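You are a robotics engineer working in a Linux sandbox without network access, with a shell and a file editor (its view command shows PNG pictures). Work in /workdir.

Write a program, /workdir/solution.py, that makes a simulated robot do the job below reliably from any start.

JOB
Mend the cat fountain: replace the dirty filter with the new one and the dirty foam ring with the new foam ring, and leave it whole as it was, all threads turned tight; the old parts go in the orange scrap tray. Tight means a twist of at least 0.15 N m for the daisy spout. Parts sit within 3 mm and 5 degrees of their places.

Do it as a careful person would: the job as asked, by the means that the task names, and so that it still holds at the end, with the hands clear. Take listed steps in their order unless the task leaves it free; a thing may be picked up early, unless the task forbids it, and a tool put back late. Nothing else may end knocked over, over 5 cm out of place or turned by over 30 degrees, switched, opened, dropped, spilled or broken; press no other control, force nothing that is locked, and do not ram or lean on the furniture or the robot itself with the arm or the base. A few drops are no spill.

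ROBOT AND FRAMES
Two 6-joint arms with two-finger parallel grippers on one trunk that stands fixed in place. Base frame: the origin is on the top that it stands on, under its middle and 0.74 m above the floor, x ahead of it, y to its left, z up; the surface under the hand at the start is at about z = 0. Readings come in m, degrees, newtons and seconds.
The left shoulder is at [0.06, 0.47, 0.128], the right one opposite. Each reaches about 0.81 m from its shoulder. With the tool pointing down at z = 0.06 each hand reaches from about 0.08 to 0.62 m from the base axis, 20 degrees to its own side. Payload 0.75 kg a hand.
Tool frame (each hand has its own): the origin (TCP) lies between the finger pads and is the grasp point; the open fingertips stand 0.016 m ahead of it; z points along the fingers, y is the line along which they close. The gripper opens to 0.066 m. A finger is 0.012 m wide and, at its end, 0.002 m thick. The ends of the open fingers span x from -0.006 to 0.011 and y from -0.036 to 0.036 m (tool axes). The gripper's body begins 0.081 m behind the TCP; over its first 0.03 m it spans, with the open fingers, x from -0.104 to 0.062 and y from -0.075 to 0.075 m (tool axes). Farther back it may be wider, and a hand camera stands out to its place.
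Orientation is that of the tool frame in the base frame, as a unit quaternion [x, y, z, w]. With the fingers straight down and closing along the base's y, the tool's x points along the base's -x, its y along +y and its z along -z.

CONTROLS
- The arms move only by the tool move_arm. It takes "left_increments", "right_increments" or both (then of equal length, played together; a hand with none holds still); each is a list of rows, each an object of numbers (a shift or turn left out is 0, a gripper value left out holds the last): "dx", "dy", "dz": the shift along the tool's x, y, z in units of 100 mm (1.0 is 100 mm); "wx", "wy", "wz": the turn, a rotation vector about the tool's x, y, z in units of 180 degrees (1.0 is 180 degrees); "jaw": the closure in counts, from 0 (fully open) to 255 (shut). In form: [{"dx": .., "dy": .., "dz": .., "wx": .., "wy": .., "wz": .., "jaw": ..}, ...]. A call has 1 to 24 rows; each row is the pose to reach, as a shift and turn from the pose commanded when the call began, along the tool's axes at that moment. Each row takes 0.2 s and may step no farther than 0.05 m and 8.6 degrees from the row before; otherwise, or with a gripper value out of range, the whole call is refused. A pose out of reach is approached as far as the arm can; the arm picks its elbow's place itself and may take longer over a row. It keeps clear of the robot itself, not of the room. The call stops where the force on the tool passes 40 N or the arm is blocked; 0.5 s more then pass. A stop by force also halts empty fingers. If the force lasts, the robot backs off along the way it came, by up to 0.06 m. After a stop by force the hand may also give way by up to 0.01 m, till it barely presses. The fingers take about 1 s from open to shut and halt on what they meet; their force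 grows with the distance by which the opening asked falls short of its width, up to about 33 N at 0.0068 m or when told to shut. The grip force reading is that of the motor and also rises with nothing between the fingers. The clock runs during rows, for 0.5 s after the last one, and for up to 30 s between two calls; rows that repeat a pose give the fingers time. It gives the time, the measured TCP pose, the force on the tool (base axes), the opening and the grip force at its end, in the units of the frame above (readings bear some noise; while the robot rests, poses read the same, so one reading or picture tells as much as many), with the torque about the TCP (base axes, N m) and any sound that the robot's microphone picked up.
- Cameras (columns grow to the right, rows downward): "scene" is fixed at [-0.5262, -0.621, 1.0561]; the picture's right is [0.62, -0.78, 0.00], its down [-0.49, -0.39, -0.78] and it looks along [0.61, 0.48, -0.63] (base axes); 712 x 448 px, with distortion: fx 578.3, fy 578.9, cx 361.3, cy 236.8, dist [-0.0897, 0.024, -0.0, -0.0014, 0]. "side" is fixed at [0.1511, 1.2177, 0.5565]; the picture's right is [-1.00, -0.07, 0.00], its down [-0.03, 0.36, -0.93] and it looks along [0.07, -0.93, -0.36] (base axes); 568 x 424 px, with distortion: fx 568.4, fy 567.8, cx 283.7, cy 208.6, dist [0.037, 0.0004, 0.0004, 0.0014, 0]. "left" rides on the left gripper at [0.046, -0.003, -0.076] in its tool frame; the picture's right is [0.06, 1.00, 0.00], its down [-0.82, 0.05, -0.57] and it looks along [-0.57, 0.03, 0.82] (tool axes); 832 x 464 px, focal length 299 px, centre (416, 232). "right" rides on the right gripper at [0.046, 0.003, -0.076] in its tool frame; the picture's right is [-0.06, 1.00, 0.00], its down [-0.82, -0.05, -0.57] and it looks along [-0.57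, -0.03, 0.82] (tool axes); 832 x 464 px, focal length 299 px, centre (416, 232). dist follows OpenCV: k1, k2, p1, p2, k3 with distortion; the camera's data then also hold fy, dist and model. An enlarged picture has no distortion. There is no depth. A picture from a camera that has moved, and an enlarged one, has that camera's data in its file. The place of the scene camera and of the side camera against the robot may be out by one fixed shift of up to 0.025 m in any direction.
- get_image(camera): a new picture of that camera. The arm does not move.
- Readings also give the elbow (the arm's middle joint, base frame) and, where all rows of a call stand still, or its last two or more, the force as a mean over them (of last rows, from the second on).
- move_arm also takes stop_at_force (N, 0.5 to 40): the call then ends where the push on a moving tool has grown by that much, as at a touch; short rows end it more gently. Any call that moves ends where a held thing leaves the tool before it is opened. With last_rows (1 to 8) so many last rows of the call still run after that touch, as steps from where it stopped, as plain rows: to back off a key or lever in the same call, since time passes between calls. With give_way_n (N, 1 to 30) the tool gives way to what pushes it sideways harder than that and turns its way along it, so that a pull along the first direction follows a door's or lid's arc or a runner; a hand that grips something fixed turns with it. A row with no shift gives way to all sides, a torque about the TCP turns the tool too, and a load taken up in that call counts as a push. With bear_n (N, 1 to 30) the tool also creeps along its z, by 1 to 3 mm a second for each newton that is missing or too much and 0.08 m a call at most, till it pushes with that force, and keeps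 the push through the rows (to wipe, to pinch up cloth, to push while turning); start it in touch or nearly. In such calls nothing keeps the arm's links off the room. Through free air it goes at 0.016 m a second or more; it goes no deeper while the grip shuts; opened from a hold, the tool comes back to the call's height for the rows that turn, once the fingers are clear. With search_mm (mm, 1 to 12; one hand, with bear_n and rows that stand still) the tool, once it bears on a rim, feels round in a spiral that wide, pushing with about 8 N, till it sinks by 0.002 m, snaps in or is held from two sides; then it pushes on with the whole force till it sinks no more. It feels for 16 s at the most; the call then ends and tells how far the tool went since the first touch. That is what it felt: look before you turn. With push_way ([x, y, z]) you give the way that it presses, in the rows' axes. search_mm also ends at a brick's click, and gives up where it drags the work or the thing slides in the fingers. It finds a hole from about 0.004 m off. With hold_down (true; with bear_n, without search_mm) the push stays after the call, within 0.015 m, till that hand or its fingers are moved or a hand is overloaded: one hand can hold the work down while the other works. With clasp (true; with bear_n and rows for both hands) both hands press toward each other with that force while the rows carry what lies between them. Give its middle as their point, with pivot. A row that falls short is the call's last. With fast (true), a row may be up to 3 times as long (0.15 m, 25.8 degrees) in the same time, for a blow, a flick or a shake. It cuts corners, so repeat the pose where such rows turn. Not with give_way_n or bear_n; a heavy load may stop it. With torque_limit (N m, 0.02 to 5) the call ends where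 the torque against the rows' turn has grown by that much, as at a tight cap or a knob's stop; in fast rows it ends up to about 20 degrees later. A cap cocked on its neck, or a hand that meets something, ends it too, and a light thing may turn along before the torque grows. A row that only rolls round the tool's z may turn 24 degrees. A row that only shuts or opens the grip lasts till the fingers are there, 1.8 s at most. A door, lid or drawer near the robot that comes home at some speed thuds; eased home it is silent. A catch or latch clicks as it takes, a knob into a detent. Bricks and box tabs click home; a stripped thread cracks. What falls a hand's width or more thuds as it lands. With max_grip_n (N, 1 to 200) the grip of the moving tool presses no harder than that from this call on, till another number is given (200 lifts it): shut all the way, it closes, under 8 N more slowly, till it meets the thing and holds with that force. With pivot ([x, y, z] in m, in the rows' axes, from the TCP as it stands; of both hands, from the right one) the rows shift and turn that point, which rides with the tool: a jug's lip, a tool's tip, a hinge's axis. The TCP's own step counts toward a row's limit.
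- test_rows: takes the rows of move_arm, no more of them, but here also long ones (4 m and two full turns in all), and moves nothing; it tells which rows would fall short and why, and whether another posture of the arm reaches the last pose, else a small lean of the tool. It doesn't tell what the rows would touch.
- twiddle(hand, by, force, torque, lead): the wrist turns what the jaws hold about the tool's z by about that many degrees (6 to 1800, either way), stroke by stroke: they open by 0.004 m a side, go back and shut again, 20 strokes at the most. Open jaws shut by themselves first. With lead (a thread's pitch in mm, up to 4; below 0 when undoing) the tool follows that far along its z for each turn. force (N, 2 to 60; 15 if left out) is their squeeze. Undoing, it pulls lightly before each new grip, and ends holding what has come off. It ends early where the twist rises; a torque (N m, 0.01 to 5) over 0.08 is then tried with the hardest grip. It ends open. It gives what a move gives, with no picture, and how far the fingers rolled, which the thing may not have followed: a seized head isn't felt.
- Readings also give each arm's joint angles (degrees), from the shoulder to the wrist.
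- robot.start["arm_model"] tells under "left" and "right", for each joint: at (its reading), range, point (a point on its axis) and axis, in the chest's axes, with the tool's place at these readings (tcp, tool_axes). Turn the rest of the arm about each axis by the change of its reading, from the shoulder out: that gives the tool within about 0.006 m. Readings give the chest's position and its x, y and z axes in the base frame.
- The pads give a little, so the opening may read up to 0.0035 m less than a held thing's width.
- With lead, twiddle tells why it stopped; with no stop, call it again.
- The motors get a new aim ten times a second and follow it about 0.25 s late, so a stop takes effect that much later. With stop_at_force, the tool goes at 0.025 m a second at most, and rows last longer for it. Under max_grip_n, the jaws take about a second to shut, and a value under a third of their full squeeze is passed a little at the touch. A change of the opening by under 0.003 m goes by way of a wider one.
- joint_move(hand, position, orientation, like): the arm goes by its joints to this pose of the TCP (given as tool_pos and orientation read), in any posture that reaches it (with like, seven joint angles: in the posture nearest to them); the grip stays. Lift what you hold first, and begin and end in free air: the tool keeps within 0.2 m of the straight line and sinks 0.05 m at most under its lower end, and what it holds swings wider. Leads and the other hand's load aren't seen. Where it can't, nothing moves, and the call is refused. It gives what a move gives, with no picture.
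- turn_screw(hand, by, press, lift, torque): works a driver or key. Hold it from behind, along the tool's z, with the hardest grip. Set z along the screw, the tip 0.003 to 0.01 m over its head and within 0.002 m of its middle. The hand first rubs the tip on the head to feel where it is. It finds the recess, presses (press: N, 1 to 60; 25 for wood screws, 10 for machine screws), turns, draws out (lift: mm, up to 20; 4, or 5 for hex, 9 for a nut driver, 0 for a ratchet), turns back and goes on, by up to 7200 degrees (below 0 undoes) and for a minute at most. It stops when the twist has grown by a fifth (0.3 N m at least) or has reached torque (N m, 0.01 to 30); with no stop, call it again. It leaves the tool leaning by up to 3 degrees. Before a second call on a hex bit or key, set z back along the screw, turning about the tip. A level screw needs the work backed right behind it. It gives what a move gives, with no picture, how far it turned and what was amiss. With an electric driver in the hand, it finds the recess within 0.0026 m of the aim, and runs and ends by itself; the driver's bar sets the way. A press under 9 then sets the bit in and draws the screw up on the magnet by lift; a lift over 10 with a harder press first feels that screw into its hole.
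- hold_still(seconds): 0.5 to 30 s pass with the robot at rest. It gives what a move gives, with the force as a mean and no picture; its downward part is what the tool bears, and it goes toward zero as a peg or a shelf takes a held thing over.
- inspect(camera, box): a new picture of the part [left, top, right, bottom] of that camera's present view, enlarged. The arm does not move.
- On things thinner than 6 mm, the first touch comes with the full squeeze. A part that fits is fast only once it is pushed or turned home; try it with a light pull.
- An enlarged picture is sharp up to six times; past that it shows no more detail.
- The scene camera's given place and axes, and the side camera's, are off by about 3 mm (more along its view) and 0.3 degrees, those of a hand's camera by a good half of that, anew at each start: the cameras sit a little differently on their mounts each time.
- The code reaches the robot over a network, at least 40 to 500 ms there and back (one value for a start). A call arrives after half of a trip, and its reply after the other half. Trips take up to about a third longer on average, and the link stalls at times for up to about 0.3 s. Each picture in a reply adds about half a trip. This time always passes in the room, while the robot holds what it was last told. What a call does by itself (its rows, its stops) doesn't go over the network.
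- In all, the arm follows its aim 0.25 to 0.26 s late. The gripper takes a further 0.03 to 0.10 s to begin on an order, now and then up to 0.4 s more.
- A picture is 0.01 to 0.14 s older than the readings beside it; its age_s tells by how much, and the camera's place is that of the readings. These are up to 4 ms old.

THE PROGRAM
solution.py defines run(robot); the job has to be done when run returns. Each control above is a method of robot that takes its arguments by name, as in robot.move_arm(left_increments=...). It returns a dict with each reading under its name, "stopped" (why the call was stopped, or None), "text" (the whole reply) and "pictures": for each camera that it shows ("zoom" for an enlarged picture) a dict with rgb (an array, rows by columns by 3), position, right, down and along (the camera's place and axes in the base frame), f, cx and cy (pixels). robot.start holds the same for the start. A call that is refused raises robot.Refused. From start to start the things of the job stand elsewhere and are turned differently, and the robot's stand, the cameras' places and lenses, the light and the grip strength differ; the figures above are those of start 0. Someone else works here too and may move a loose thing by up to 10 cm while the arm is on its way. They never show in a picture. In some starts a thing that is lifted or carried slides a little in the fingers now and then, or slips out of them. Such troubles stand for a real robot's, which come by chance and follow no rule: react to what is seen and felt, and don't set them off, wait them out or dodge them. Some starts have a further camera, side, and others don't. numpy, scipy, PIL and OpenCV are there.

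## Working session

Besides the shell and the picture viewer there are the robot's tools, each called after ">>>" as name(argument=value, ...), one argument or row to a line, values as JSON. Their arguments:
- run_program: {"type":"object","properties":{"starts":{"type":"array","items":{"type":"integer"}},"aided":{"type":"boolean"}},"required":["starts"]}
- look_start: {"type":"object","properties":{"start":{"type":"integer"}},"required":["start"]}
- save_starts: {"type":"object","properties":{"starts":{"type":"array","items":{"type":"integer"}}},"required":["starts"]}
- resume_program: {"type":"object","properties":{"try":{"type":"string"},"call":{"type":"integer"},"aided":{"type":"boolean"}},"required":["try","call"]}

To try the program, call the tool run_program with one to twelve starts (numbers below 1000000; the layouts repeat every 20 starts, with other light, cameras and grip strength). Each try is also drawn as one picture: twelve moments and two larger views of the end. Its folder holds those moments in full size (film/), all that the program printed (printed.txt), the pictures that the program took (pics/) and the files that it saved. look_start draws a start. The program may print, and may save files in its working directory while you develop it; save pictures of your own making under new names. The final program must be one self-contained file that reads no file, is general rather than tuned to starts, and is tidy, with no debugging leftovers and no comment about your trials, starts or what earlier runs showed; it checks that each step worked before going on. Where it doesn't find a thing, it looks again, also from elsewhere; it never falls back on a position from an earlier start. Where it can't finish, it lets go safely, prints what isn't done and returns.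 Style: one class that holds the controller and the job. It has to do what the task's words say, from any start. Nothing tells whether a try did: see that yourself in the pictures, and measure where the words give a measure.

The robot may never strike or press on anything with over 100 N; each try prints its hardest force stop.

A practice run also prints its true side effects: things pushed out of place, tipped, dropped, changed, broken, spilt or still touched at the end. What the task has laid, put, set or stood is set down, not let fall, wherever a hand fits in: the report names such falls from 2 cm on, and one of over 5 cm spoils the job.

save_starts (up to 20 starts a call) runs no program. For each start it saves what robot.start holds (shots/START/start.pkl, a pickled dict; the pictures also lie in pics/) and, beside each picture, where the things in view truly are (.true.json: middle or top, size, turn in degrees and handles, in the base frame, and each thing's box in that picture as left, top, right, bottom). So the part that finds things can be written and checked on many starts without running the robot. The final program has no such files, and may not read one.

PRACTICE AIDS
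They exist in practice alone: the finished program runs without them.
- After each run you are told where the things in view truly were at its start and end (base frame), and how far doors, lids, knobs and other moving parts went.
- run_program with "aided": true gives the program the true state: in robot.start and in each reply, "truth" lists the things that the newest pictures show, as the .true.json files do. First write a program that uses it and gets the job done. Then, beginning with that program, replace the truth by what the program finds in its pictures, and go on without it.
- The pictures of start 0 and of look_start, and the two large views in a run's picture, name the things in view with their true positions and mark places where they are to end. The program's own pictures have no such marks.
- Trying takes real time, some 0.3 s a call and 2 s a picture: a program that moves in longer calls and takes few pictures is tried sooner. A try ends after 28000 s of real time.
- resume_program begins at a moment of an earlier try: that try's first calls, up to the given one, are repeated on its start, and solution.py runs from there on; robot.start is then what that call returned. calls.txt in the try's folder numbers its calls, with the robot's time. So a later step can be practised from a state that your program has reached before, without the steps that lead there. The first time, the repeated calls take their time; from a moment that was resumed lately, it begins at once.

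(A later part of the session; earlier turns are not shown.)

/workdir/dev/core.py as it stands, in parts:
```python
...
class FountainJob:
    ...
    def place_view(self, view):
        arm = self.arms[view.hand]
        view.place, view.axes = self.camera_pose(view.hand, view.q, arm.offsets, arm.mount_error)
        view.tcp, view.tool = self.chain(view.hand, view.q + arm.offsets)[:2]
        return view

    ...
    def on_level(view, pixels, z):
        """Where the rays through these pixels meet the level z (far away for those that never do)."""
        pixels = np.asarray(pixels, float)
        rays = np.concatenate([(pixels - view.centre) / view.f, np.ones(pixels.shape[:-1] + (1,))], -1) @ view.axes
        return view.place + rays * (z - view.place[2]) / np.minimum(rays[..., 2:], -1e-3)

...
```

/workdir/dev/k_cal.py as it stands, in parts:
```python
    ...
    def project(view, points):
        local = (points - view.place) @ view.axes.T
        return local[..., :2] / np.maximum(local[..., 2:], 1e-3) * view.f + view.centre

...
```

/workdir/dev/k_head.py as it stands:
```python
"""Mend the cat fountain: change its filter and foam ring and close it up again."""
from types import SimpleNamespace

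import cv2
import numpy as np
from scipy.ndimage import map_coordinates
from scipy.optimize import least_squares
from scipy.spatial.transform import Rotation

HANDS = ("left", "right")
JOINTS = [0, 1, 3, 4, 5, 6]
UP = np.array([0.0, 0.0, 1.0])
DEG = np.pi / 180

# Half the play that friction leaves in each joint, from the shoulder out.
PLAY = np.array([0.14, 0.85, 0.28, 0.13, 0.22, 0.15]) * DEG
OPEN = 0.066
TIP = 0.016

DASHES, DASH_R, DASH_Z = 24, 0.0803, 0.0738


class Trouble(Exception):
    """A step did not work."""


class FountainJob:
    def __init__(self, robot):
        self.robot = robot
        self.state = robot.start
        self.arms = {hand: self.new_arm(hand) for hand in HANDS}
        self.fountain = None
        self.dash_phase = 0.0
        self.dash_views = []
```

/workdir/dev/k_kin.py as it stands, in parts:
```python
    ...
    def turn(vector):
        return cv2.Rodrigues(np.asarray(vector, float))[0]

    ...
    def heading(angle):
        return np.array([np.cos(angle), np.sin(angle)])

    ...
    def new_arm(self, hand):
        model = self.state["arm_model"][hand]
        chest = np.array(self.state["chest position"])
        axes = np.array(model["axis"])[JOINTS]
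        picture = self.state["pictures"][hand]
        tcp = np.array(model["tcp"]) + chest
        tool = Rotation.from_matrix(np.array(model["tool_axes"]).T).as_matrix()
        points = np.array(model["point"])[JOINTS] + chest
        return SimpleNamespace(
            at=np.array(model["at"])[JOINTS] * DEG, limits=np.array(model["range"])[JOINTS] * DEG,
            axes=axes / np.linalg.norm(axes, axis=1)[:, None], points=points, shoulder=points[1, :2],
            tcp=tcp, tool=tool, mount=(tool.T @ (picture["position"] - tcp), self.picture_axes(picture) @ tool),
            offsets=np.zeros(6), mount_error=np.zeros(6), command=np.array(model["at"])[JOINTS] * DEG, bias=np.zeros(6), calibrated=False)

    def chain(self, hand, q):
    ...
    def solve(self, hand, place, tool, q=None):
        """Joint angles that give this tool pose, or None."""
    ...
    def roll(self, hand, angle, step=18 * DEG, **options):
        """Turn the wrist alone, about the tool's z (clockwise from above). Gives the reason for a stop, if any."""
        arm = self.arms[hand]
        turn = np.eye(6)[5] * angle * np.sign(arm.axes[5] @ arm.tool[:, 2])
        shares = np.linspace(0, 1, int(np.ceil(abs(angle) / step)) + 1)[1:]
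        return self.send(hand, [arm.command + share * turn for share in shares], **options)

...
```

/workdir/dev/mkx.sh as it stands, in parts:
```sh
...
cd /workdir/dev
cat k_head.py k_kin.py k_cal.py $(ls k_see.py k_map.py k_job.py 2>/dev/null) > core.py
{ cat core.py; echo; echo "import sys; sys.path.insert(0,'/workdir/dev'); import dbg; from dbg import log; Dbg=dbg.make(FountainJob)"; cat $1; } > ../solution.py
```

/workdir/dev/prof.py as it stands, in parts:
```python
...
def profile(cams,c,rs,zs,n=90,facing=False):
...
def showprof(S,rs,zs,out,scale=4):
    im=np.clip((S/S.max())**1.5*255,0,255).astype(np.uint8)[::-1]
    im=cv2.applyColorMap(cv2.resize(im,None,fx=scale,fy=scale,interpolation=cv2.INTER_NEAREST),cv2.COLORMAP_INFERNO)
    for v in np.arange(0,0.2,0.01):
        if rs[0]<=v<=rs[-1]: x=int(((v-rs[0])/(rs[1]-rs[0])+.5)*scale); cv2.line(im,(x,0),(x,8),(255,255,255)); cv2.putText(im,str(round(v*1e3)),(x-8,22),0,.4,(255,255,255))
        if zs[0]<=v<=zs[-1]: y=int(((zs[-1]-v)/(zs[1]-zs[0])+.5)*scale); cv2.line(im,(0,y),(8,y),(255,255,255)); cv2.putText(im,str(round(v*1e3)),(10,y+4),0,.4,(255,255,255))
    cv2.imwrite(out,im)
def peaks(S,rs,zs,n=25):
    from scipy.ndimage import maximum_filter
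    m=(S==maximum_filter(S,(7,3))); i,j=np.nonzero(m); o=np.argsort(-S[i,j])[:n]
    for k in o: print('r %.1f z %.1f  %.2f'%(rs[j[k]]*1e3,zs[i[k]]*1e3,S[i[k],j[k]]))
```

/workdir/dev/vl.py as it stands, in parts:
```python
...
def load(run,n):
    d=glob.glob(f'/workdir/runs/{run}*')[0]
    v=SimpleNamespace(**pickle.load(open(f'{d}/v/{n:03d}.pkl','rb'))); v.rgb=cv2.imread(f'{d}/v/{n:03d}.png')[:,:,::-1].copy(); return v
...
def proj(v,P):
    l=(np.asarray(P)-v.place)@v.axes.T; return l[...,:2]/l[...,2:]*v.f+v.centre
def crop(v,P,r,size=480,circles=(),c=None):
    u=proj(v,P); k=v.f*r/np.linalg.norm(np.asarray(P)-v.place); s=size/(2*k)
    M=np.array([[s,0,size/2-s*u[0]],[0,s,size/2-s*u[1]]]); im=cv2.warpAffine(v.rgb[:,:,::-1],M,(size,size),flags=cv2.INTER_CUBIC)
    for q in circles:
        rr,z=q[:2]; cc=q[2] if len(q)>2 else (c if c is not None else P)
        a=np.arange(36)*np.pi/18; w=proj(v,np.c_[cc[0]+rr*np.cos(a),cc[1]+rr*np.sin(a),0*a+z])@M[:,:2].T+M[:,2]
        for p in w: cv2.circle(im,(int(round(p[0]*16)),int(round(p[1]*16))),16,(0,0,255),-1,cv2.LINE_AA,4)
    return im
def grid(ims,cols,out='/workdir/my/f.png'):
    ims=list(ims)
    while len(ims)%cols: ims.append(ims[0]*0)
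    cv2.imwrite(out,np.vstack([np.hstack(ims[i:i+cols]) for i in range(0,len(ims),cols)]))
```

View /workdir/my/f.png

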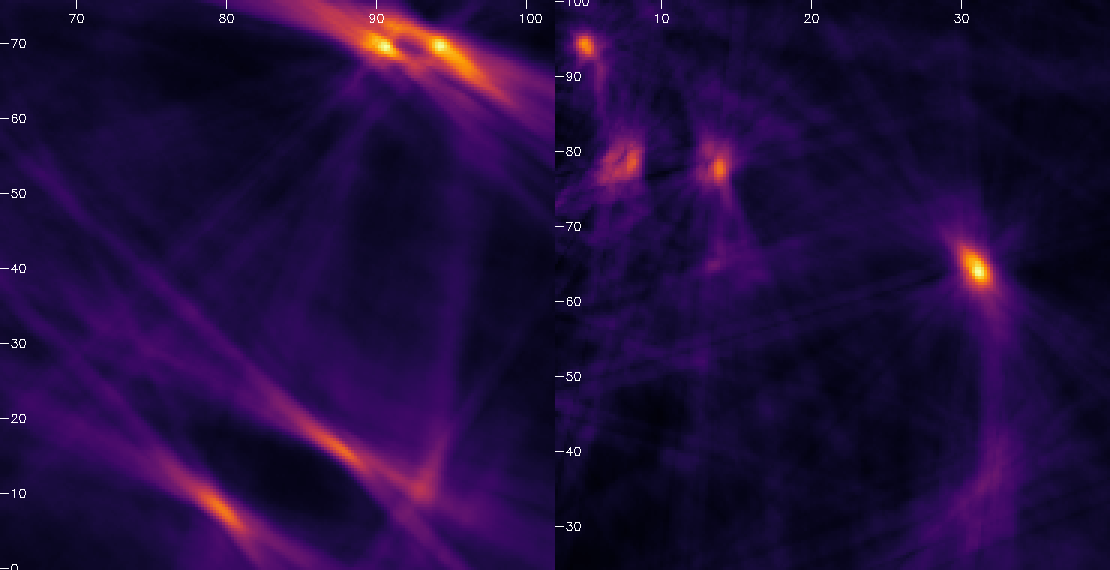

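```bash
cd /workdir/dev; python3 - <<'E'
s=open('k_head.py').read()
i=s.index('DASHES, DASH_R')
s=s[:i]+'''DASHES, DASH_R, DASH_Z = 24, 0.0803, 0.0738

BOWL, DISH, CAGE, SPOUT = "bowl", "drinking dish", "cage", "daisy spout"
OLD_FILTER, OLD_FOAM, NEW_FILTER, NEW_FOAM = "dirty filter", "dirty foam ring", "new filter", "new foam ring"

# The parts are round. In mm from a part's foot: its profile (radius, height; anticlockwise), the circles on it
# that always show as edges, and the ring (inner and outer radius, height) on which its colour is read.
FILTER = dict(profile=[(8.6, 0), (26.9, 0), (28, 1.1), (28, 12.9), (26.9, 14), (8.6, 14), (7.8, 13.2), (7.8, 0.8)],
              marks=[(7.8, 13.2)], face=(11, 25, 14), seat=0.048, grip=0.018, width=0.056, force=15)
FOAM = dict(profile=[(8.6, 0), (24.2, 0), (26, 1.8), (26, 16.2), (24.2, 18), (8.6, 18), (7.8, 17.2), (7.8, 0.8)],
            marks=[(7.8, 17.2)], face=(11, 22, 18), seat=0.030, grip=0.021, width=0.052, force=15)
PARTS = {
    BOWL: dict(profile=[(0, 0), (85, 0), (93, 10), (95, 30), (95, 68), (94.3, 69.8), (92.8, 72), (91.2, 72), (90.5, 69.6),
                        (88, 16), (80, 8), (31, 8), (31, 30), (7, 30), (7, 80), (6, 80), (6, 92.7), (4.7, 94), (0, 94)],
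               marks=[], face=(91, 94, 72), above=60, colour=(-0.5, 0.15)),
    DISH: dict(profile=[(10.5, 0), (88, 0), (96.3, 8), (96.3, 18), (92, 18), (88, 10), (19, 10), (19, 40), (10.5, 40)],
               marks=[], face=(30, 70, 10), seat=0.064, grip=0.042, width=0.038, force=33, colour=(0, 0)),
    CAGE: dict(profile=[(29.5, 0), (32, 0), (32, 28), (31.2, 29.2), (14, 30), (14, 42.8), (13, 44), (8.4, 44), (7.6, 43.2),
                        (7.6, 27.5), (29.5, 27.5)],
               marks=[(7.6, 43.2), (31.2, 29.2)], face=(18, 29, 29.5), seat=0.035, grip=0.047, width=0.028, force=25,
               colour=(-0.05, 0.12)),
    SPOUT: dict(profile=[(6, 0), (9, 0), (9, 40), (27, 46), (27, 52), (11, 53), (11, 58), (10, 59), (3, 59), (3, 30), (6, 30)],
                marks=[(3, 59), (11, 53)], face=(4.5, 9, 59), above=52.5, seat=0.082, grip=0.054, width=0.053, force=20,
                colour=(0.2, -1.3)),
    OLD_FILTER: dict(FILTER, colour=(0.0, -0.3)),
    NEW_FILTER: dict(FILTER, colour=(0, 0)),
    OLD_FOAM: dict(FOAM, colour=(0.2, -0.5)),
    NEW_FOAM: dict(FOAM, colour=(-1.0, 0.45)),
}

# A finger's sections in tool axes: z, least x, greatest x, thickness.
FINGER = np.array([(0.016, -0.004, 0.009, 0.002), (0.0, -0.009, 0.013, 0.008), (-0.025, -0.017, 0.02, 0.017),
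                   (-0.05, -0.027, 0.028, 0.027), (-0.075, -0.027, 0.028, 0.04)])
# Rail, camera and bracket as boxes in tool axes.
HAND_BOXES = [((-0.025, -0.076, -0.11), (0.025, 0.076, -0.076)), ((0.02, -0.022, -0.11), (0.063, 0.022, -0.068)),
              ((-0.105, -0.04, -0.15), (-0.02, 0.04, -0.1))]


class Trouble(Exception):
    """A step did not work."""


class FountainJob:
    def __init__(self, robot):
        self.robot = robot
        self.state = robot.start
        self.arms = {hand: self.new_arm(hand) for hand in HANDS}
        self.parts = {name: self.new_part(**facts) for name, facts in PARTS.items()}
        self.poses = {}

'''
open('k_head.py','w').write(s)
E
cat > k_see.py <<'E'
    # ---------------------------------------------------------------- finding round parts by their edges

    def new_part(self, profile, marks, face, above=-1, **facts):
        corners = np.array(profile, float)
        solid = cv2.fillPoly(np.zeros((400, 480), np.uint8), [np.round((corners + [0, 50]) * 2).astype(np.int32)], 1)
        depth, away = (cv2.distanceTransform(mask, cv2.DIST_L2, 5) for mask in (solid, 1 - solid))
        sides = np.roll(corners, -1, 0) - corners
        normals = sides[:, ::-1] * [1, -1]
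        edges = [(corner, normals[i - 1], normals[i]) for i, corner in enumerate(corners)
                 if corner[0] > 0 and corner[1] > above and tuple(corner) not in marks
                 and sides[i - 1] @ normals[i] < 0]
        edges += [(np.array(mark), UP[1:], -UP[1:]) for mark in marks]
        points, faces = [], []
        for (radius, height), *beside in edges:
            count = int(np.clip(2.5 * radius, 20, 120))
            outward = self.heading(np.arange(count) * 2 * np.pi / count).T
            points.append(np.c_[radius * outward, np.full(count, height)] / 1000)
            faces.append([np.c_[r * outward, np.full(count, z)] for r, z in beside])
        patch = [np.r_[r * self.heading(a), face[2]] / 1000 for r in np.linspace(face[0], face[1], 3) for a in np.arange(19) / 3]
        return SimpleNamespace(field=(away - depth) / 2000, points=np.vstack(points), faces=np.hstack(faces),
                               patch=np.array(patch), face=np.array(face) / 1000, radius=corners[:, 0].max() / 1000,
                               height=corners[:, 1].max() / 1000, **facts)

    def distance(self, name, pose, points):
        """How far points are from a part's surface; below zero inside it."""
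        local = (points - pose[0]) @ pose[1]
        field = self.parts[name].field
        row, column = (local[..., 2] + 0.05) * 2000 + 0.5, np.hypot(local[..., 0], local[..., 1]) * 2000 + 0.5
        return field[np.clip(row, 0, field.shape[0] - 1).astype(int), np.minimum(column, field.shape[1] - 1).astype(int)]

    def finger_points(self, gap, side):
        return np.array([(x, side * (gap / 2 + y), z) for z, *xs, thick in FINGER for x in xs for y in (0, thick)])

    def prepare(self, view):
        """Give the view a white-balanced image and a mask of what the fingers leave in sight."""
        view.image = view.rgb.astype(np.float32) * self.arms[view.hand].balance
        view.soft = cv2.GaussianBlur(np.sqrt(view.image + 10), (0, 0), 0.7)
        hidden = np.zeros(view.rgb.shape[:2], np.uint8)
        for side in (-1, 1):
            pixels = self.project(view, view.tcp + self.finger_points(view.gap, side) @ view.tool.T)
            cv2.fillConvexPoly(hidden, cv2.convexHull(np.clip(pixels, -4000, 4000).astype(np.int32)), 1)
        hidden[[0, -1]] = hidden[:, [0, -1]] = 1
        view.clear = (1 - cv2.dilate(hidden, np.ones((9, 9)))).astype(np.float32)
        return view

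    @staticmethod
    def sample(image, pixels):
        flat = np.asarray(pixels, np.float32).reshape(len(pixels), -1, 2)
        values = cv2.remap(image, flat[..., 0], flat[..., 1], cv2.INTER_LINEAR)
        return values.reshape(pixels.shape[:-1] + image.shape[2:])

    def in_sight(self, view, points, solids):
        """Which points are hidden neither by the fingers nor by these (name, pose) solids."""
        seen = self.sample(view.clear, self.project(view, points)) > 0.5
        rays = view.place - points
        along = points[:, None] + (rays / np.linalg.norm(rays, axis=1)[:, None])[:, None] * np.arange(0.002, 0.11, 0.0025)[:, None]
        for name, pose in solids:
            seen &= self.distance(name, pose, along).min(1) > -0.0006
        return seen

    def contour(self, view, name, pose, others):
        """The points of a part that show as edges in a view, in the part's own axes."""
        part, (place, axes) = self.parts[name], pose
        facing = (part.faces * ((view.place - place) @ axes - part.points)).sum(2) > 0
        points = part.points[facing[0] != facing[1]]
        return points[self.in_sight(view, place + points @ axes.T, [(name, pose), *others])] if len(points) else points

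    def edge_offsets(self, view, pixels, normals, window):
        """For each pixel, how far along its normal the likeliest edge lies, and how strong that is."""
        steps = np.arange(-np.ceil(2.5 * window) - 1, np.ceil(2.5 * window) + 1.5, 0.5)
        across = normals[:, ::-1] * [1, -1]
        strips = np.stack([self.sample(view.soft, pixels[:, None] + k * across[:, None] + steps[:, None] * normals[:, None])
                           for k in (-1.5, 0, 1.5)])
        line = strips.mean(0)
        strength = np.linalg.norm(line[:, 2:] - line[:, :-2], axis=2)
        askew = np.linalg.norm(strips[2] - strips[0], axis=2)[:, 1:-1] / 3
        before, here, after = strength[:, :-2], strength[:, 1:-1], strength[:, 2:]
        offsets = steps[2:-2] + 0.25 * (after - before) / np.maximum(2 * here - before - after, 1e-6)
        quality = np.where((here >= before) & (here > after), np.maximum(here - 1.5 * askew[:, 1:-1], 0), 0)
        best = (np.sqrt(quality) * np.exp(-0.5 * (steps[2:-2] / window) ** 2)).argmax(1)
        rows = np.arange(len(pixels))
        return np.clip(offsets[rows, best], steps[0], steps[-1]), quality[rows, best]

    def fit_part(self, views, name, pose, spread, others=(), windows=(6, 4, 3, 2, 1.5, 1.2)):
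        """Lay a part's contour on the edges in the views. spread: how far its middle may be from the given pose along
        the base's axes, and how far its axis may lean. Gives the pose, the share of the contour found and its length."""
        part, middle = self.parts[name], UP * self.parts[name].face[2]
        spread = np.r_[spread[:3], spread[3], spread[3]]
        x, support, count = np.zeros(5), 0.0, 0

        def posed(x):
            axes = pose[1] @ self.turn([x[3], x[4], 0])
            return pose[0] + x[:3] + (pose[1] - axes) @ middle, axes

        def pixels_at(x, view, points):
            place, axes = posed(x)
            return self.project(view, place + points @ axes.T)

        for window in windows:
            rows, offsets, strengths = [], [], []
            for view in views:
                points = self.contour(view, name, posed(x), others)
                if not len(points):
                    continue
                pixels = pixels_at(x, view, points)
                tangents = pixels_at(x, view, points + 0.01 * np.cross(UP, points)) - pixels
                normals = tangents[:, ::-1] * [1, -1] / np.linalg.norm(tangents, axis=1)[:, None]
                offset, strength = self.edge_offsets(view, pixels, normals, window)
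                rows.append(np.stack([((pixels_at(x + d, view, points) - pixels) * normals).sum(1) / 1e-5
                                      for d in np.eye(5) * 1e-5], 1))
                offsets.append(offset)
                strengths.append(strength)
            if sum(map(len, rows)) < 12:
                return SimpleNamespace(pose=pose, support=0.0, count=0)
            rows, offsets, strengths = np.vstack(rows), np.concatenate(offsets), np.concatenate(strengths)
            step = np.zeros(5)
            for _ in range(5):
                weights = strengths / (strengths + 0.4) / (1 + ((offsets - rows @ step) / (0.5 * window)) ** 2) / 2
                step = np.linalg.solve(rows.T @ (rows * weights[:, None]) + np.diag(spread ** -2.0),
                                       rows.T @ (weights * offsets) - x / spread ** 2)
            x = x + step
            support = np.mean(np.exp(-0.5 * (offsets - rows @ step) ** 2) * np.minimum(strengths / 0.3, 1))
            count = len(rows)
        return SimpleNamespace(pose=posed(x), support=support, count=count)

    @staticmethod
    def chroma(colours):
        """Red and blue against green, as logarithms: the same in light and shade."""
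        logs = np.log(colours + 12)
        return logs[..., [0, 2]] - logs[..., 1:2]

    def colour_of(self, view, name, pose, others=()):
        points = pose[0] + self.parts[name].patch @ pose[1].T
        points = points[self.in_sight(view, points, [(name, pose), *others])]
        return np.median(self.sample(view.image, self.project(view, points)), 0) if len(points) > 5 else None
E
python3 - <<'E'
s=open('/workdir/dev/k_kin.py').read()
s=s.replace("bias=np.zeros(6), calibrated=False)","bias=np.zeros(6),\n            balance=np.ones(3, np.float32), calibrated=False)")
open('/workdir/dev/k_kin.py','w').write(s)
E
cat > off.py <<'E'
# offline harness
import pickle,glob,sys,time,os
from vl import *
src=''.join(open('/workdir/dev/'+f).read() for f in('k_head.py','k_kin.py','k_cal.py','k_see.py','k_map.py','k_job.py') if os.path.exists('/workdir/dev/'+f)); exec(compile(src,'core','exec'))
def job(start=3):
    return FountainJob(SimpleNamespace(start=pickle.load(open(f'/workdir/shots/{start%20}/start.pkl','rb'))))
def overlay(s,v,name,pose,others=(),size=400,r=None,text=''):
    part=s.parts[name]; P=pose[0]+pose[1]@[0,0,part.face[2]]; r=r or part.radius*1.35
    u=proj(v,P); k=v.f*r/np.linalg.norm(P-v.place); sc=size/(2*k); M=np.array([[sc,0,size/2-sc*u[0]],[0,sc,size/2-sc*u[1]]]); im=cv2.warpAffine(v.rgb[:,:,::-1],M,(size,size),flags=cv2.INTER_CUBIC)
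    pts=s.contour(v,name,pose,others)
    for p in (proj(v,pose[0]+pts@pose[1].T)@M[:,:2].T+M[:,2]) if len(pts) else []: cv2.circle(im,(int(round(p[0]*16)),int(round(p[1]*16))),18,(0,0,255),-1,cv2.LINE_AA,4)
    cv2.putText(im,text,(3,size-5),0,0.5,(0,255,255),1); return im
E
cat > c6.py <<'E'
from off import *
s=job(); ims=[]; I=np.eye(3)
for run,n,name in(('009',204,OLD_FILTER),('009',239,OLD_FOAM),('012',262,NEW_FOAM),('012',268,NEW_FOAM),('012',286,NEW_FILTER),('012',292,NEW_FILTER),('012',311,CAGE),('012',317,CAGE),('012',361,SPOUT),('012',368,SPOUT),('012',359,SPOUT),('009',170,CAGE)):
    v=s.prepare(load(run,n)); p=s.parts[name]; pose=(v.tcp-UP*p.grip,I); t=time.time()
    r=s.fit_part([v],name,pose,[.004,.004,.004,4*DEG]); l=v.tool.T@(r.pose[0]-v.tcp); tl=v.tool.T@r.pose[1][:,2]
    print(n,name,(l*1e3).round(1),(tl[:2]/DEG).round(1),'%.2f'%r.support,r.count,'%.3fs'%(time.time()-t),s.chroma(s.colour_of(v,name,r.pose)).round(2)); ims.append(overlay(s,v,name,r.pose,text=str(n),size=440))
grid(ims,4)
E
python3 c6.py
```

```text
204 dirty filter [ 0.1  0.3 17.8] [ 0.1 -1.1] 0.86 20 0.018s [ 0.02 -0.15]
239 dirty foam ring [ 0.7  0.1 22.3] [-1.7 -0.8] 0.82 20 0.016s [ 0.15 -0.33]
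262 new foam ring [ 3.2 -0.8 19. ] [0.3 2.1] 0.78 20 0.017s [-0.7   0.37]
268 new foam ring [ 1.   0.5 23.6] [0.4 0. ] 0.99 20 0.014s [-0.7   0.36]
286 new filter [ 4.7 -0.3 18. ] [-0.5  0.9] 0.81 20 0.018s [ 0.01 -0.01]
292 new filter [ 2.5  0.5 22. ] [-0.2  0.1] 0.95 20 0.013s [ 0.02 -0.02]
311 cage [ 7.5  1.4 41. ] [-6.3 -1.2] 0.29 89 0.033s [-0.07  0.04]
317 cage [ 6.6  0.1 42.4] [-5.9 -1.5] 0.31 89 0.032s [-0.21  0.07]
361 daisy spout [ 2.7  1.7 53.1] [-0.8 -0.4] 0.26 33 0.022s [ 0.16 -0.78]
368 daisy spout [ 1.7  1.1 54. ] [-0.4 -0.3] 0.22 33 0.021s [ 0.1  -0.71]
359 daisy spout [ 2.1  0.5 54. ] [-0.9 -0.2] 0.23 33 0.023s [ 0.08 -1.13]
170 cage [-0.4  0.3 46. ] [0.2 0.1] 0.69 88 0.024s [-0.04  0.02]
```

View /workdir/my/f.png

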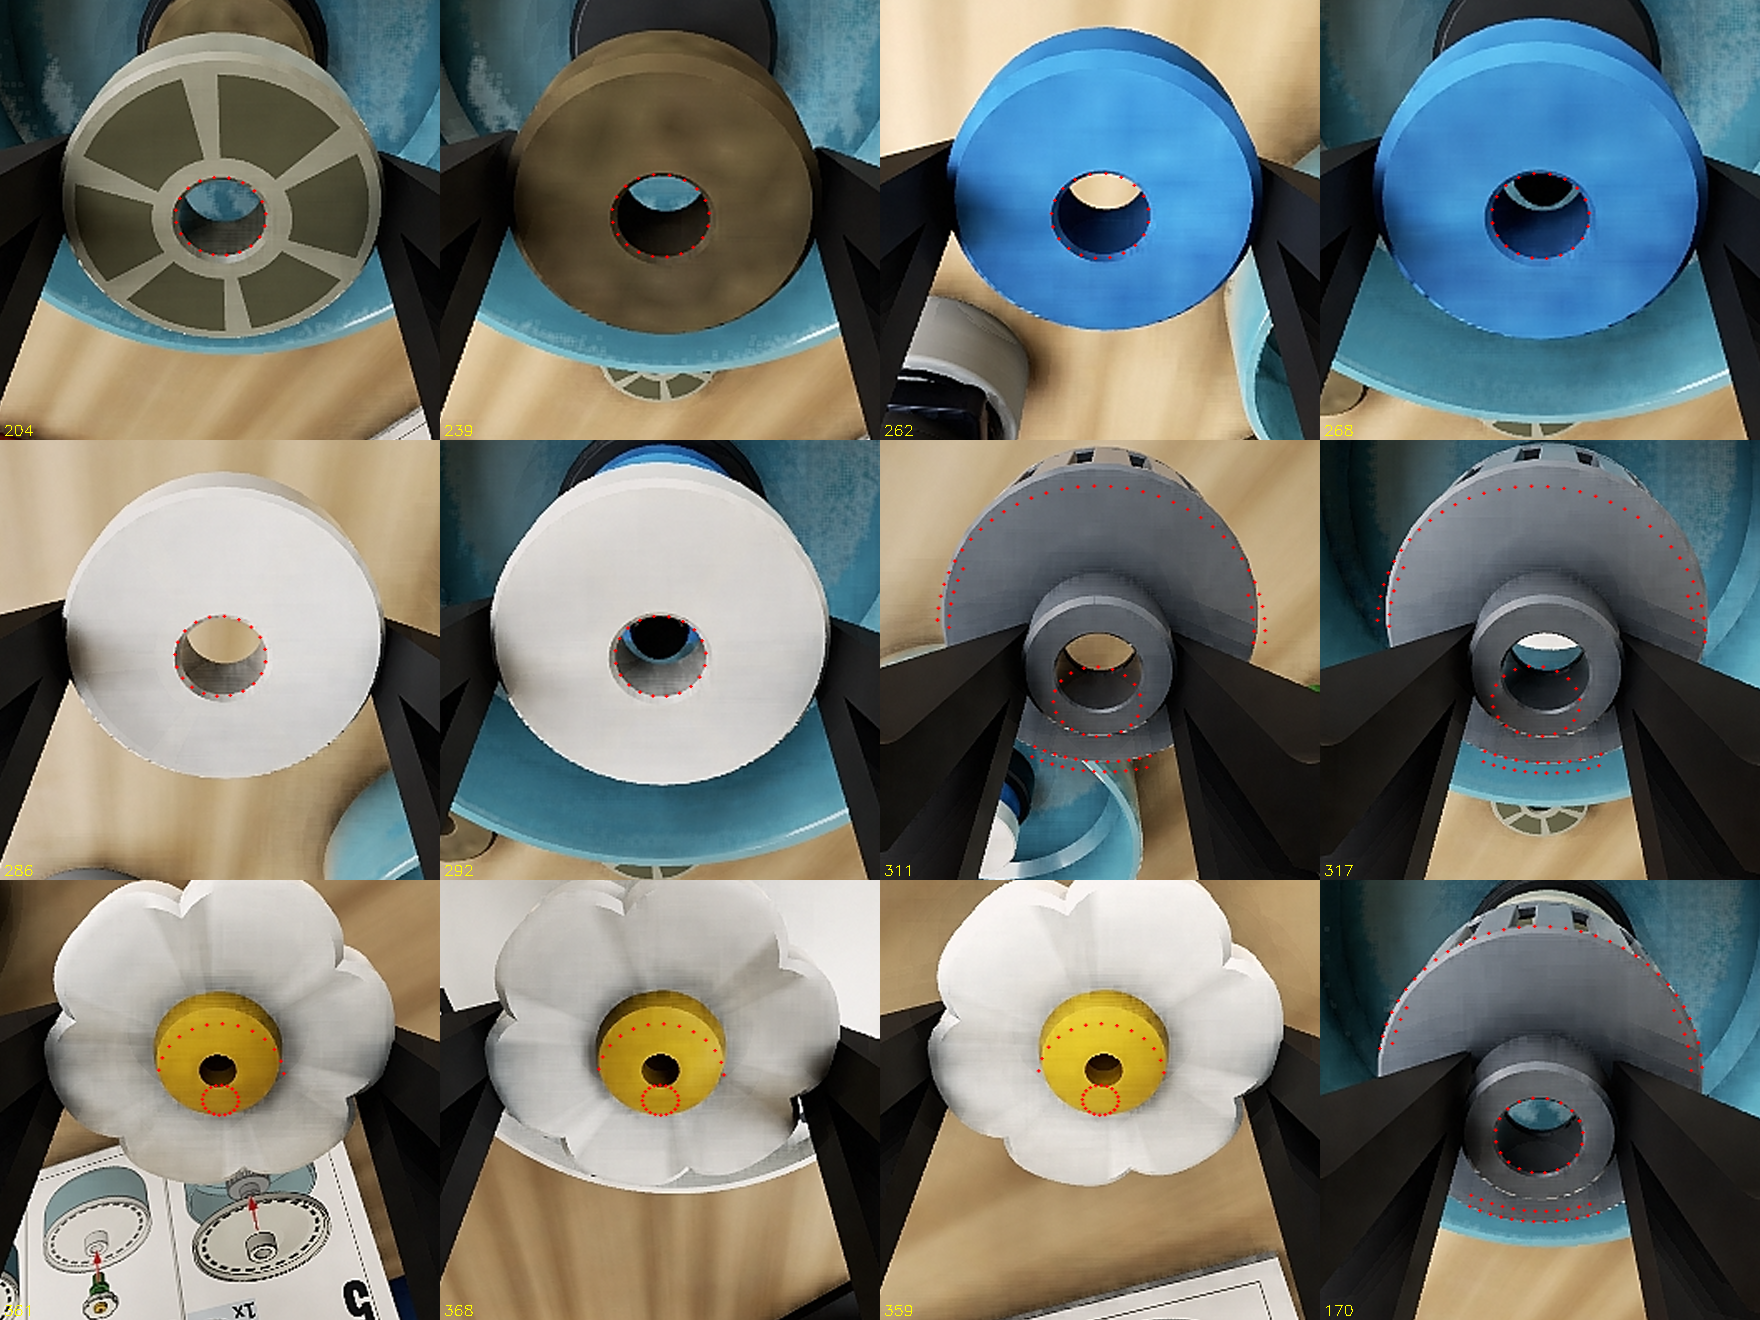

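```bash
cd /workdir/dev; python3 - <<'E'
s=open('k_see.py').read()
s=s.replace("and sides[i - 1] @ normals[i] < 0]","and sides[i - 1] @ normals[i] > 0]")
s=s.replace("""        hidden = np.zeros(view.rgb.shape[:2], np.uint8)
""","""        slope = cv2.Sobel(view.soft, -1, 1, 0, scale=0.25) + 1j * cv2.Sobel(view.soft, -1, 0, 1, scale=0.25)
        grain = (slope ** 2).sum(2)
        grain /= np.abs(grain) + 0.25
        hidden = np.zeros(view.rgb.shape[:2], np.uint8)
""")
s=s.replace("""        return view

    @staticmethod
    def sample""","""        view.grain = cv2.GaussianBlur(np.dstack([grain.real, grain.imag]) * view.clear[..., None], (0, 0), 1.0)
        return view

    @staticmethod
    def sample""")
s=s.replace("""    def edge_offsets(""","""    def drawn(self, view, pose, points):
        \"\"\"The pixels of contour points, and the contour's normals there.\"\"\"
        pixels, ahead = (self.project(view, pose[0] + (points + k * np.cross(UP, points)) @ pose[1].T) for k in (0, 0.01))
        return pixels, (ahead - pixels)[:, ::-1] * [1, -1] / np.linalg.norm(ahead - pixels, axis=1)[:, None]

    def snap(self, view, name, pose, reach, others):
        \"\"\"Shift a pose sideways, by up to reach, to where most edges run along its contour. Gives their share and the pose.\"\"\"
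        points = self.contour(view, name, pose, others)
        if len(points) < 20:
            return 0.0, pose
        pixels, normals = self.drawn(view, pose, points)
        middle = pose[0] + pose[1][:, 2] * self.parts[name].face[2]
        span = int(min(reach * view.f / np.linalg.norm(middle - view.place), 60)) + 1
        grain = cv2.copyMakeBorder(view.grain, *[span] * 4, cv2.BORDER_CONSTANT)
        votes = sum(grain[row:row + 2 * span + 1, column:column + 2 * span + 1] @ np.float32([x * x - y * y, 2 * x * y])
                    for (column, row), (x, y) in zip(np.round(pixels).astype(int), normals)) / len(points)
        shift = np.array(np.unravel_index(votes.argmax(), votes.shape))[::-1] - span
        return votes.max(), (pose[0] + self.on_level(view, self.project(view, middle) + shift, middle[2]) - middle, pose[1])

    def edge_offsets(""")
s=s.replace("""                pixels = pixels_at(x, view, points)
                tangents = pixels_at(x, view, points + 0.01 * np.cross(UP, points)) - pixels
                normals = tangents[:, ::-1] * [1, -1] / np.linalg.norm(tangents, axis=1)[:, None]
""","""                pixels, normals = self.drawn(view, posed(x), points)
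""")
s=s.replace("windows=(6, 4, 3, 2, 1.5, 1.2)","windows=(4, 3, 2, 1.5, 1.2)")
open('k_see.py','w').write(s)
E
cat > c6.py <<'E'
from off import *
s=job(); ims=[]; I=np.eye(3)
for run,n,name in(('009',204,OLD_FILTER),('009',239,OLD_FOAM),('012',262,NEW_FOAM),('012',268,NEW_FOAM),('012',286,NEW_FILTER),('012',292,NEW_FILTER),('012',311,CAGE),('012',317,CAGE),('012',361,SPOUT),('012',368,SPOUT),('012',359,SPOUT),('009',170,CAGE)):
    v=load(run,n); t=time.time(); v=s.prepare(v); t1=time.time()-t; p=s.parts[name]; t=time.time()
    c=[s.snap(v,name,(v.tcp-UP*(p.grip+dz),I),0.008,()) for dz in(-.006,-.003,0,.003,.006)]; pose=max(c,key=lambda q:q[0])[1]
    r=s.fit_part([v],name,pose,[.004,.004,.004,4*DEG]); l=v.tool.T@(r.pose[0]-v.tcp); tl=v.tool.T@r.pose[1][:,2]
    print(n,name,np.round([q[0] for q in c],2),(l*1e3).round(1),(tl[:2]/DEG).round(1),'%.2f'%r.support,r.count,'%.3f %.3fs'%(t1,time.time()-t),s.chroma(s.colour_of(v,name,r.pose)).round(2)); ims.append(overlay(s,v,name,r.pose,text=str(n),size=440))
grid(ims,4)
E
python3 c6.py
```

```text
204 dirty filter [0.47 0.58 0.81 0.65 0.5 ] [-0.5  0.3 18.1] [ 1.6 -0.7] 0.91 78 0.137 0.064s [ 0.02 -0.16]
239 dirty foam ring [0.35 0.42 0.55 0.79 0.79] [-1.3  0.4 24.5] [ 1.5 -1.2] 0.93 74 0.070 0.060s [ 0.15 -0.33]
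262 new foam ring [0.58 0.8  0.85 0.66 0.56] [ 2.2  0.6 21.6] [-0.1 -1. ] 0.91 73 0.062 0.051s [-0.71  0.35]
268 new foam ring [0.51 0.71 0.74 0.53 0.47] [ 2.2  0.4 21.8] [0.2 0.8] 0.87 74 0.060 0.047s [-0.7   0.36]
286 new filter [0.42 0.56 0.47 0.43 0.39] [ 3.5  0.4 20. ] [1.6 0. ] 0.85 83 0.058 0.044s [ 0.01 -0.01]
292 new filter [0.64 0.76 0.62 0.47 0.38] [ 3.7  0.4 19.3] [-0.   0.2] 0.87 82 0.064 0.043s [ 0.02 -0.02]
311 cage [0.36 0.42 0.33 0.28 0.28] [ 5.2  0.6 47.5] [ 0.2 -0.2] 0.76 139 0.060 0.067s [-0.03  0.04]
317 cage [0.43 0.44 0.34 0.3  0.32] [ 5.5  0.5 46. ] [ 1.4 -0.2] 0.66 139 0.062 0.065s [-0.06  0.04]
361 daisy spout [0.61 0.79 0.77 0.76 0.7 ] [ 7.6  0.2 53.8] [-0.5  0.4] 0.82 49 0.059 0.035s [ 0.22 -1.39]
368 daisy spout [0.48 0.76 0.78 0.75 0.73] [12.2 -0.  55.7] [-6.   0.6] 0.70 49 0.063 0.036s [ 0.21 -1.41]
359 daisy spout [0.53 0.79 0.8  0.78 0.72] [11.6  0.8 55.4] [-5.3 -0.2] 0.69 49 0.058 0.033s [ 0.17 -1.28]
170 cage [0.38 0.46 0.58 0.52 0.32] [-1.6  0.4 47.4] [0.3 0.2] 0.78 127 0.065 0.067s [-0.03  0.04]
```

View /workdir/my/f.png

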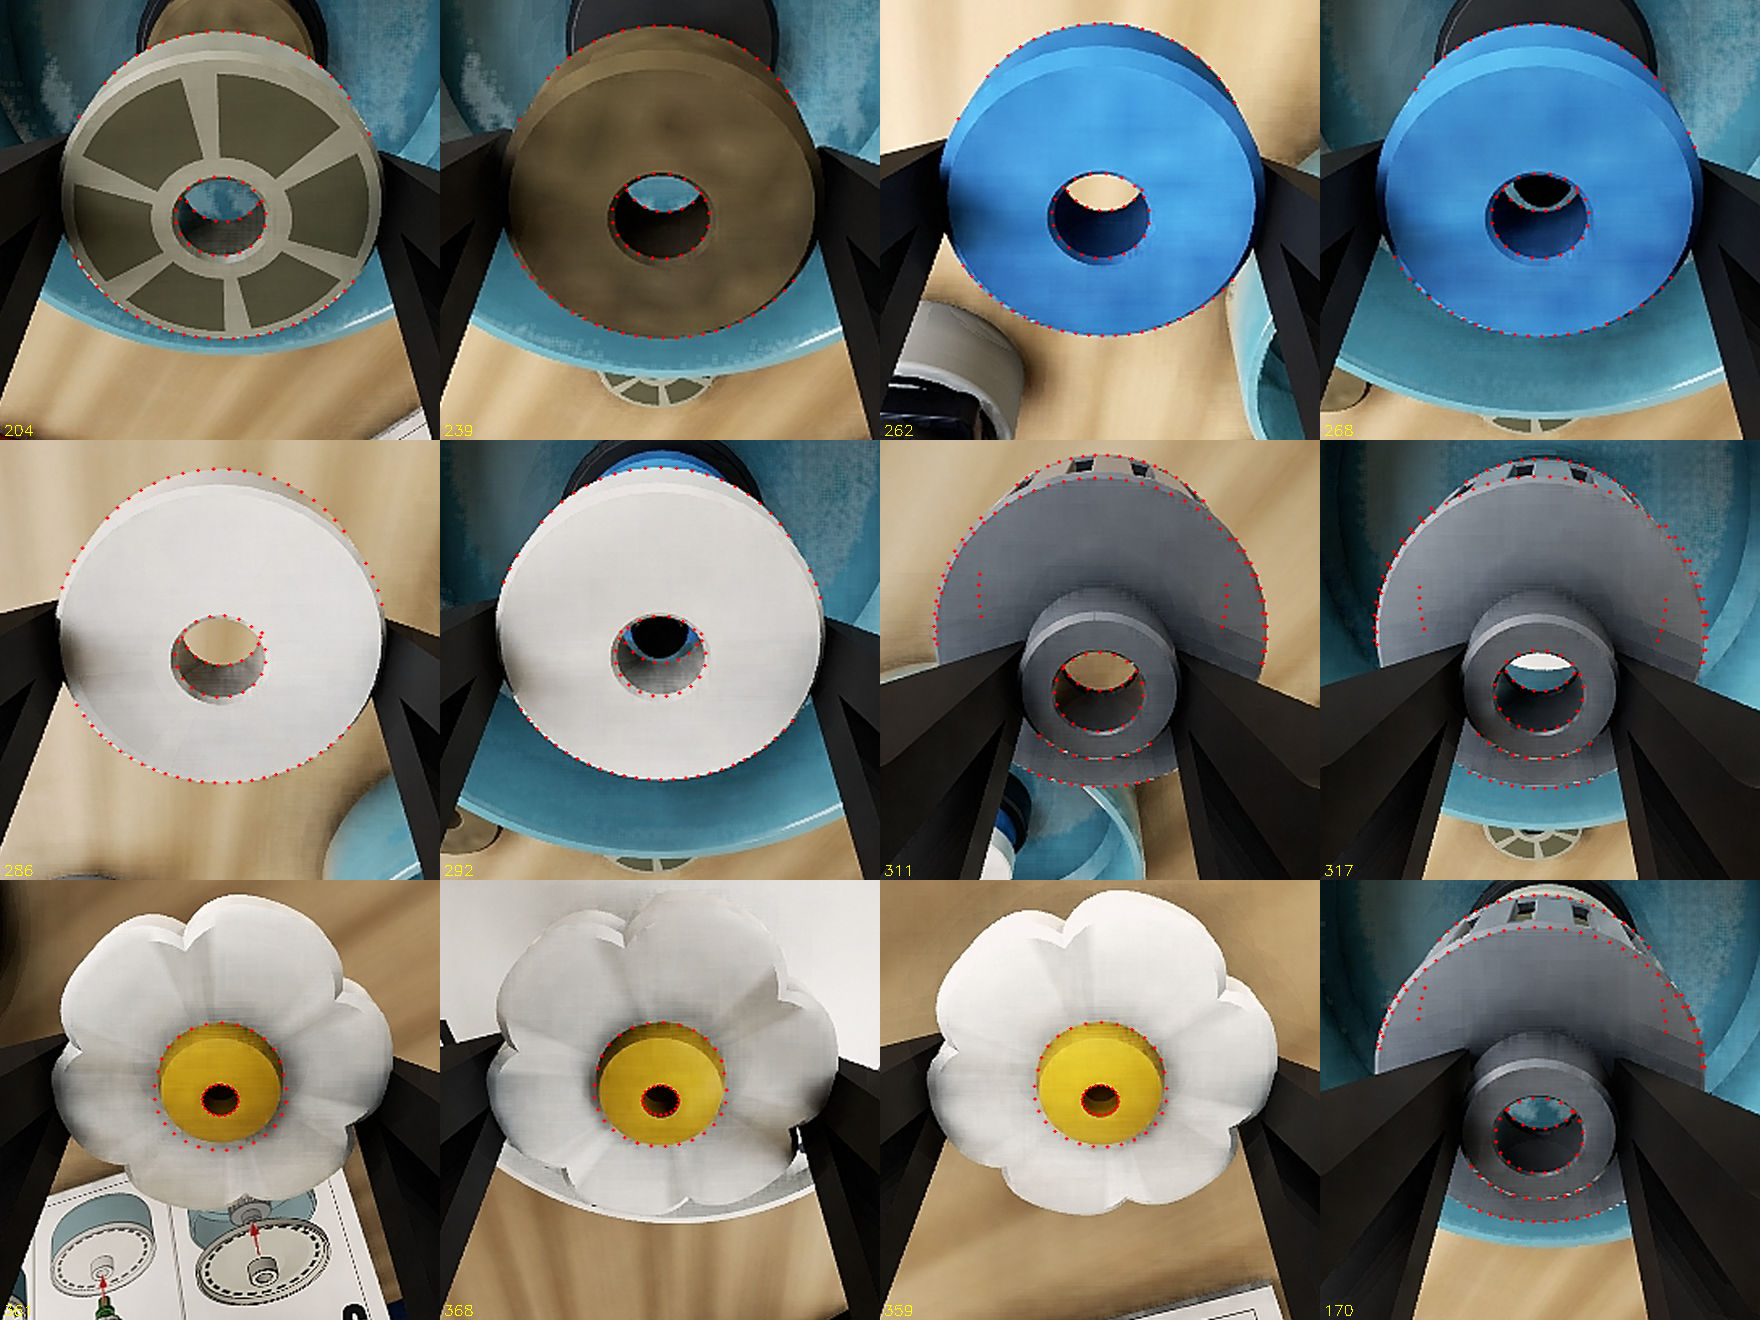

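```bash
cd /workdir/dev; cat > c5.py <<'E'
from off import *
from prof import profile, showprof, peaks
s=job(); out=[]
for run in('015_start0','015_start9'):
    d=glob.glob(f'/workdir/runs/{run}')[0]; ns=[int(f[-7:-4]) for f in sorted(glob.glob(d+'/v/*.png'))]; print(ns)
    ck=pickle.load(open(sorted(glob.glob(d+'/ck*'))[0],'rb')); a=ck['arms']['left']; a.balance=np.ones(3,'f4'); s.arms['left']=a; c=a.fountain
    V=[s.place_view(load(run,n)) for n in ns[:10]]
    rs=np.arange(0.001,0.03,0.00015); zs=np.arange(0.09,0.146,0.0003); S=profile([cam(v) for v in V],c,rs,zs,60); showprof(S,rs,zs,'/workdir/my/a.png',3); peaks(S,rs,zs,10); out.append(cv2.imread('/workdir/my/a.png'))
    out.append(cv2.resize(crop(V[4],np.r_[c,0.125],0.04),(out[0].shape[0],)*2))
cv2.imwrite('/workdir/my/f.png',np.vstack([np.hstack(out[:2]),np.hstack(out[2:])]))
E
time python3 c5.py
```

```text
[5, 8, 11, 14, 17, 20, 23, 26, 71, 90, 93, 97, 100]
r 3.1 z 140.7  4.62
r 9.7 z 138.6  4.45
r 11.2 z 135.9  4.34
r 28.6 z 136.5  2.10
r 5.5 z 143.4  1.51
r 28.6 z 128.7  1.44
r 19.9 z 105.9  1.42
r 20.9 z 108.0  1.40
r 19.3 z 104.1  1.39
r 18.4 z 102.0  1.38
[5, 8, 11, 14, 17, 20, 23, 26, 74, 98, 101, 105, 108]
r 2.8 z 140.4  4.60
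r 9.7 z 138.6  4.39
r 11.2 z 136.2  4.30
r 28.7 z 136.5  2.04
r 18.2 z 102.0  1.64
r 19.7 z 105.6  1.58
r 20.8 z 107.7  1.48
r 25.3 z 90.0  1.43
r 16.3 z 97.8  1.41
r 16.6 z 98.1  1.41
real	0m51.471s
user	0m40.305s
sys	0m10.096s
```

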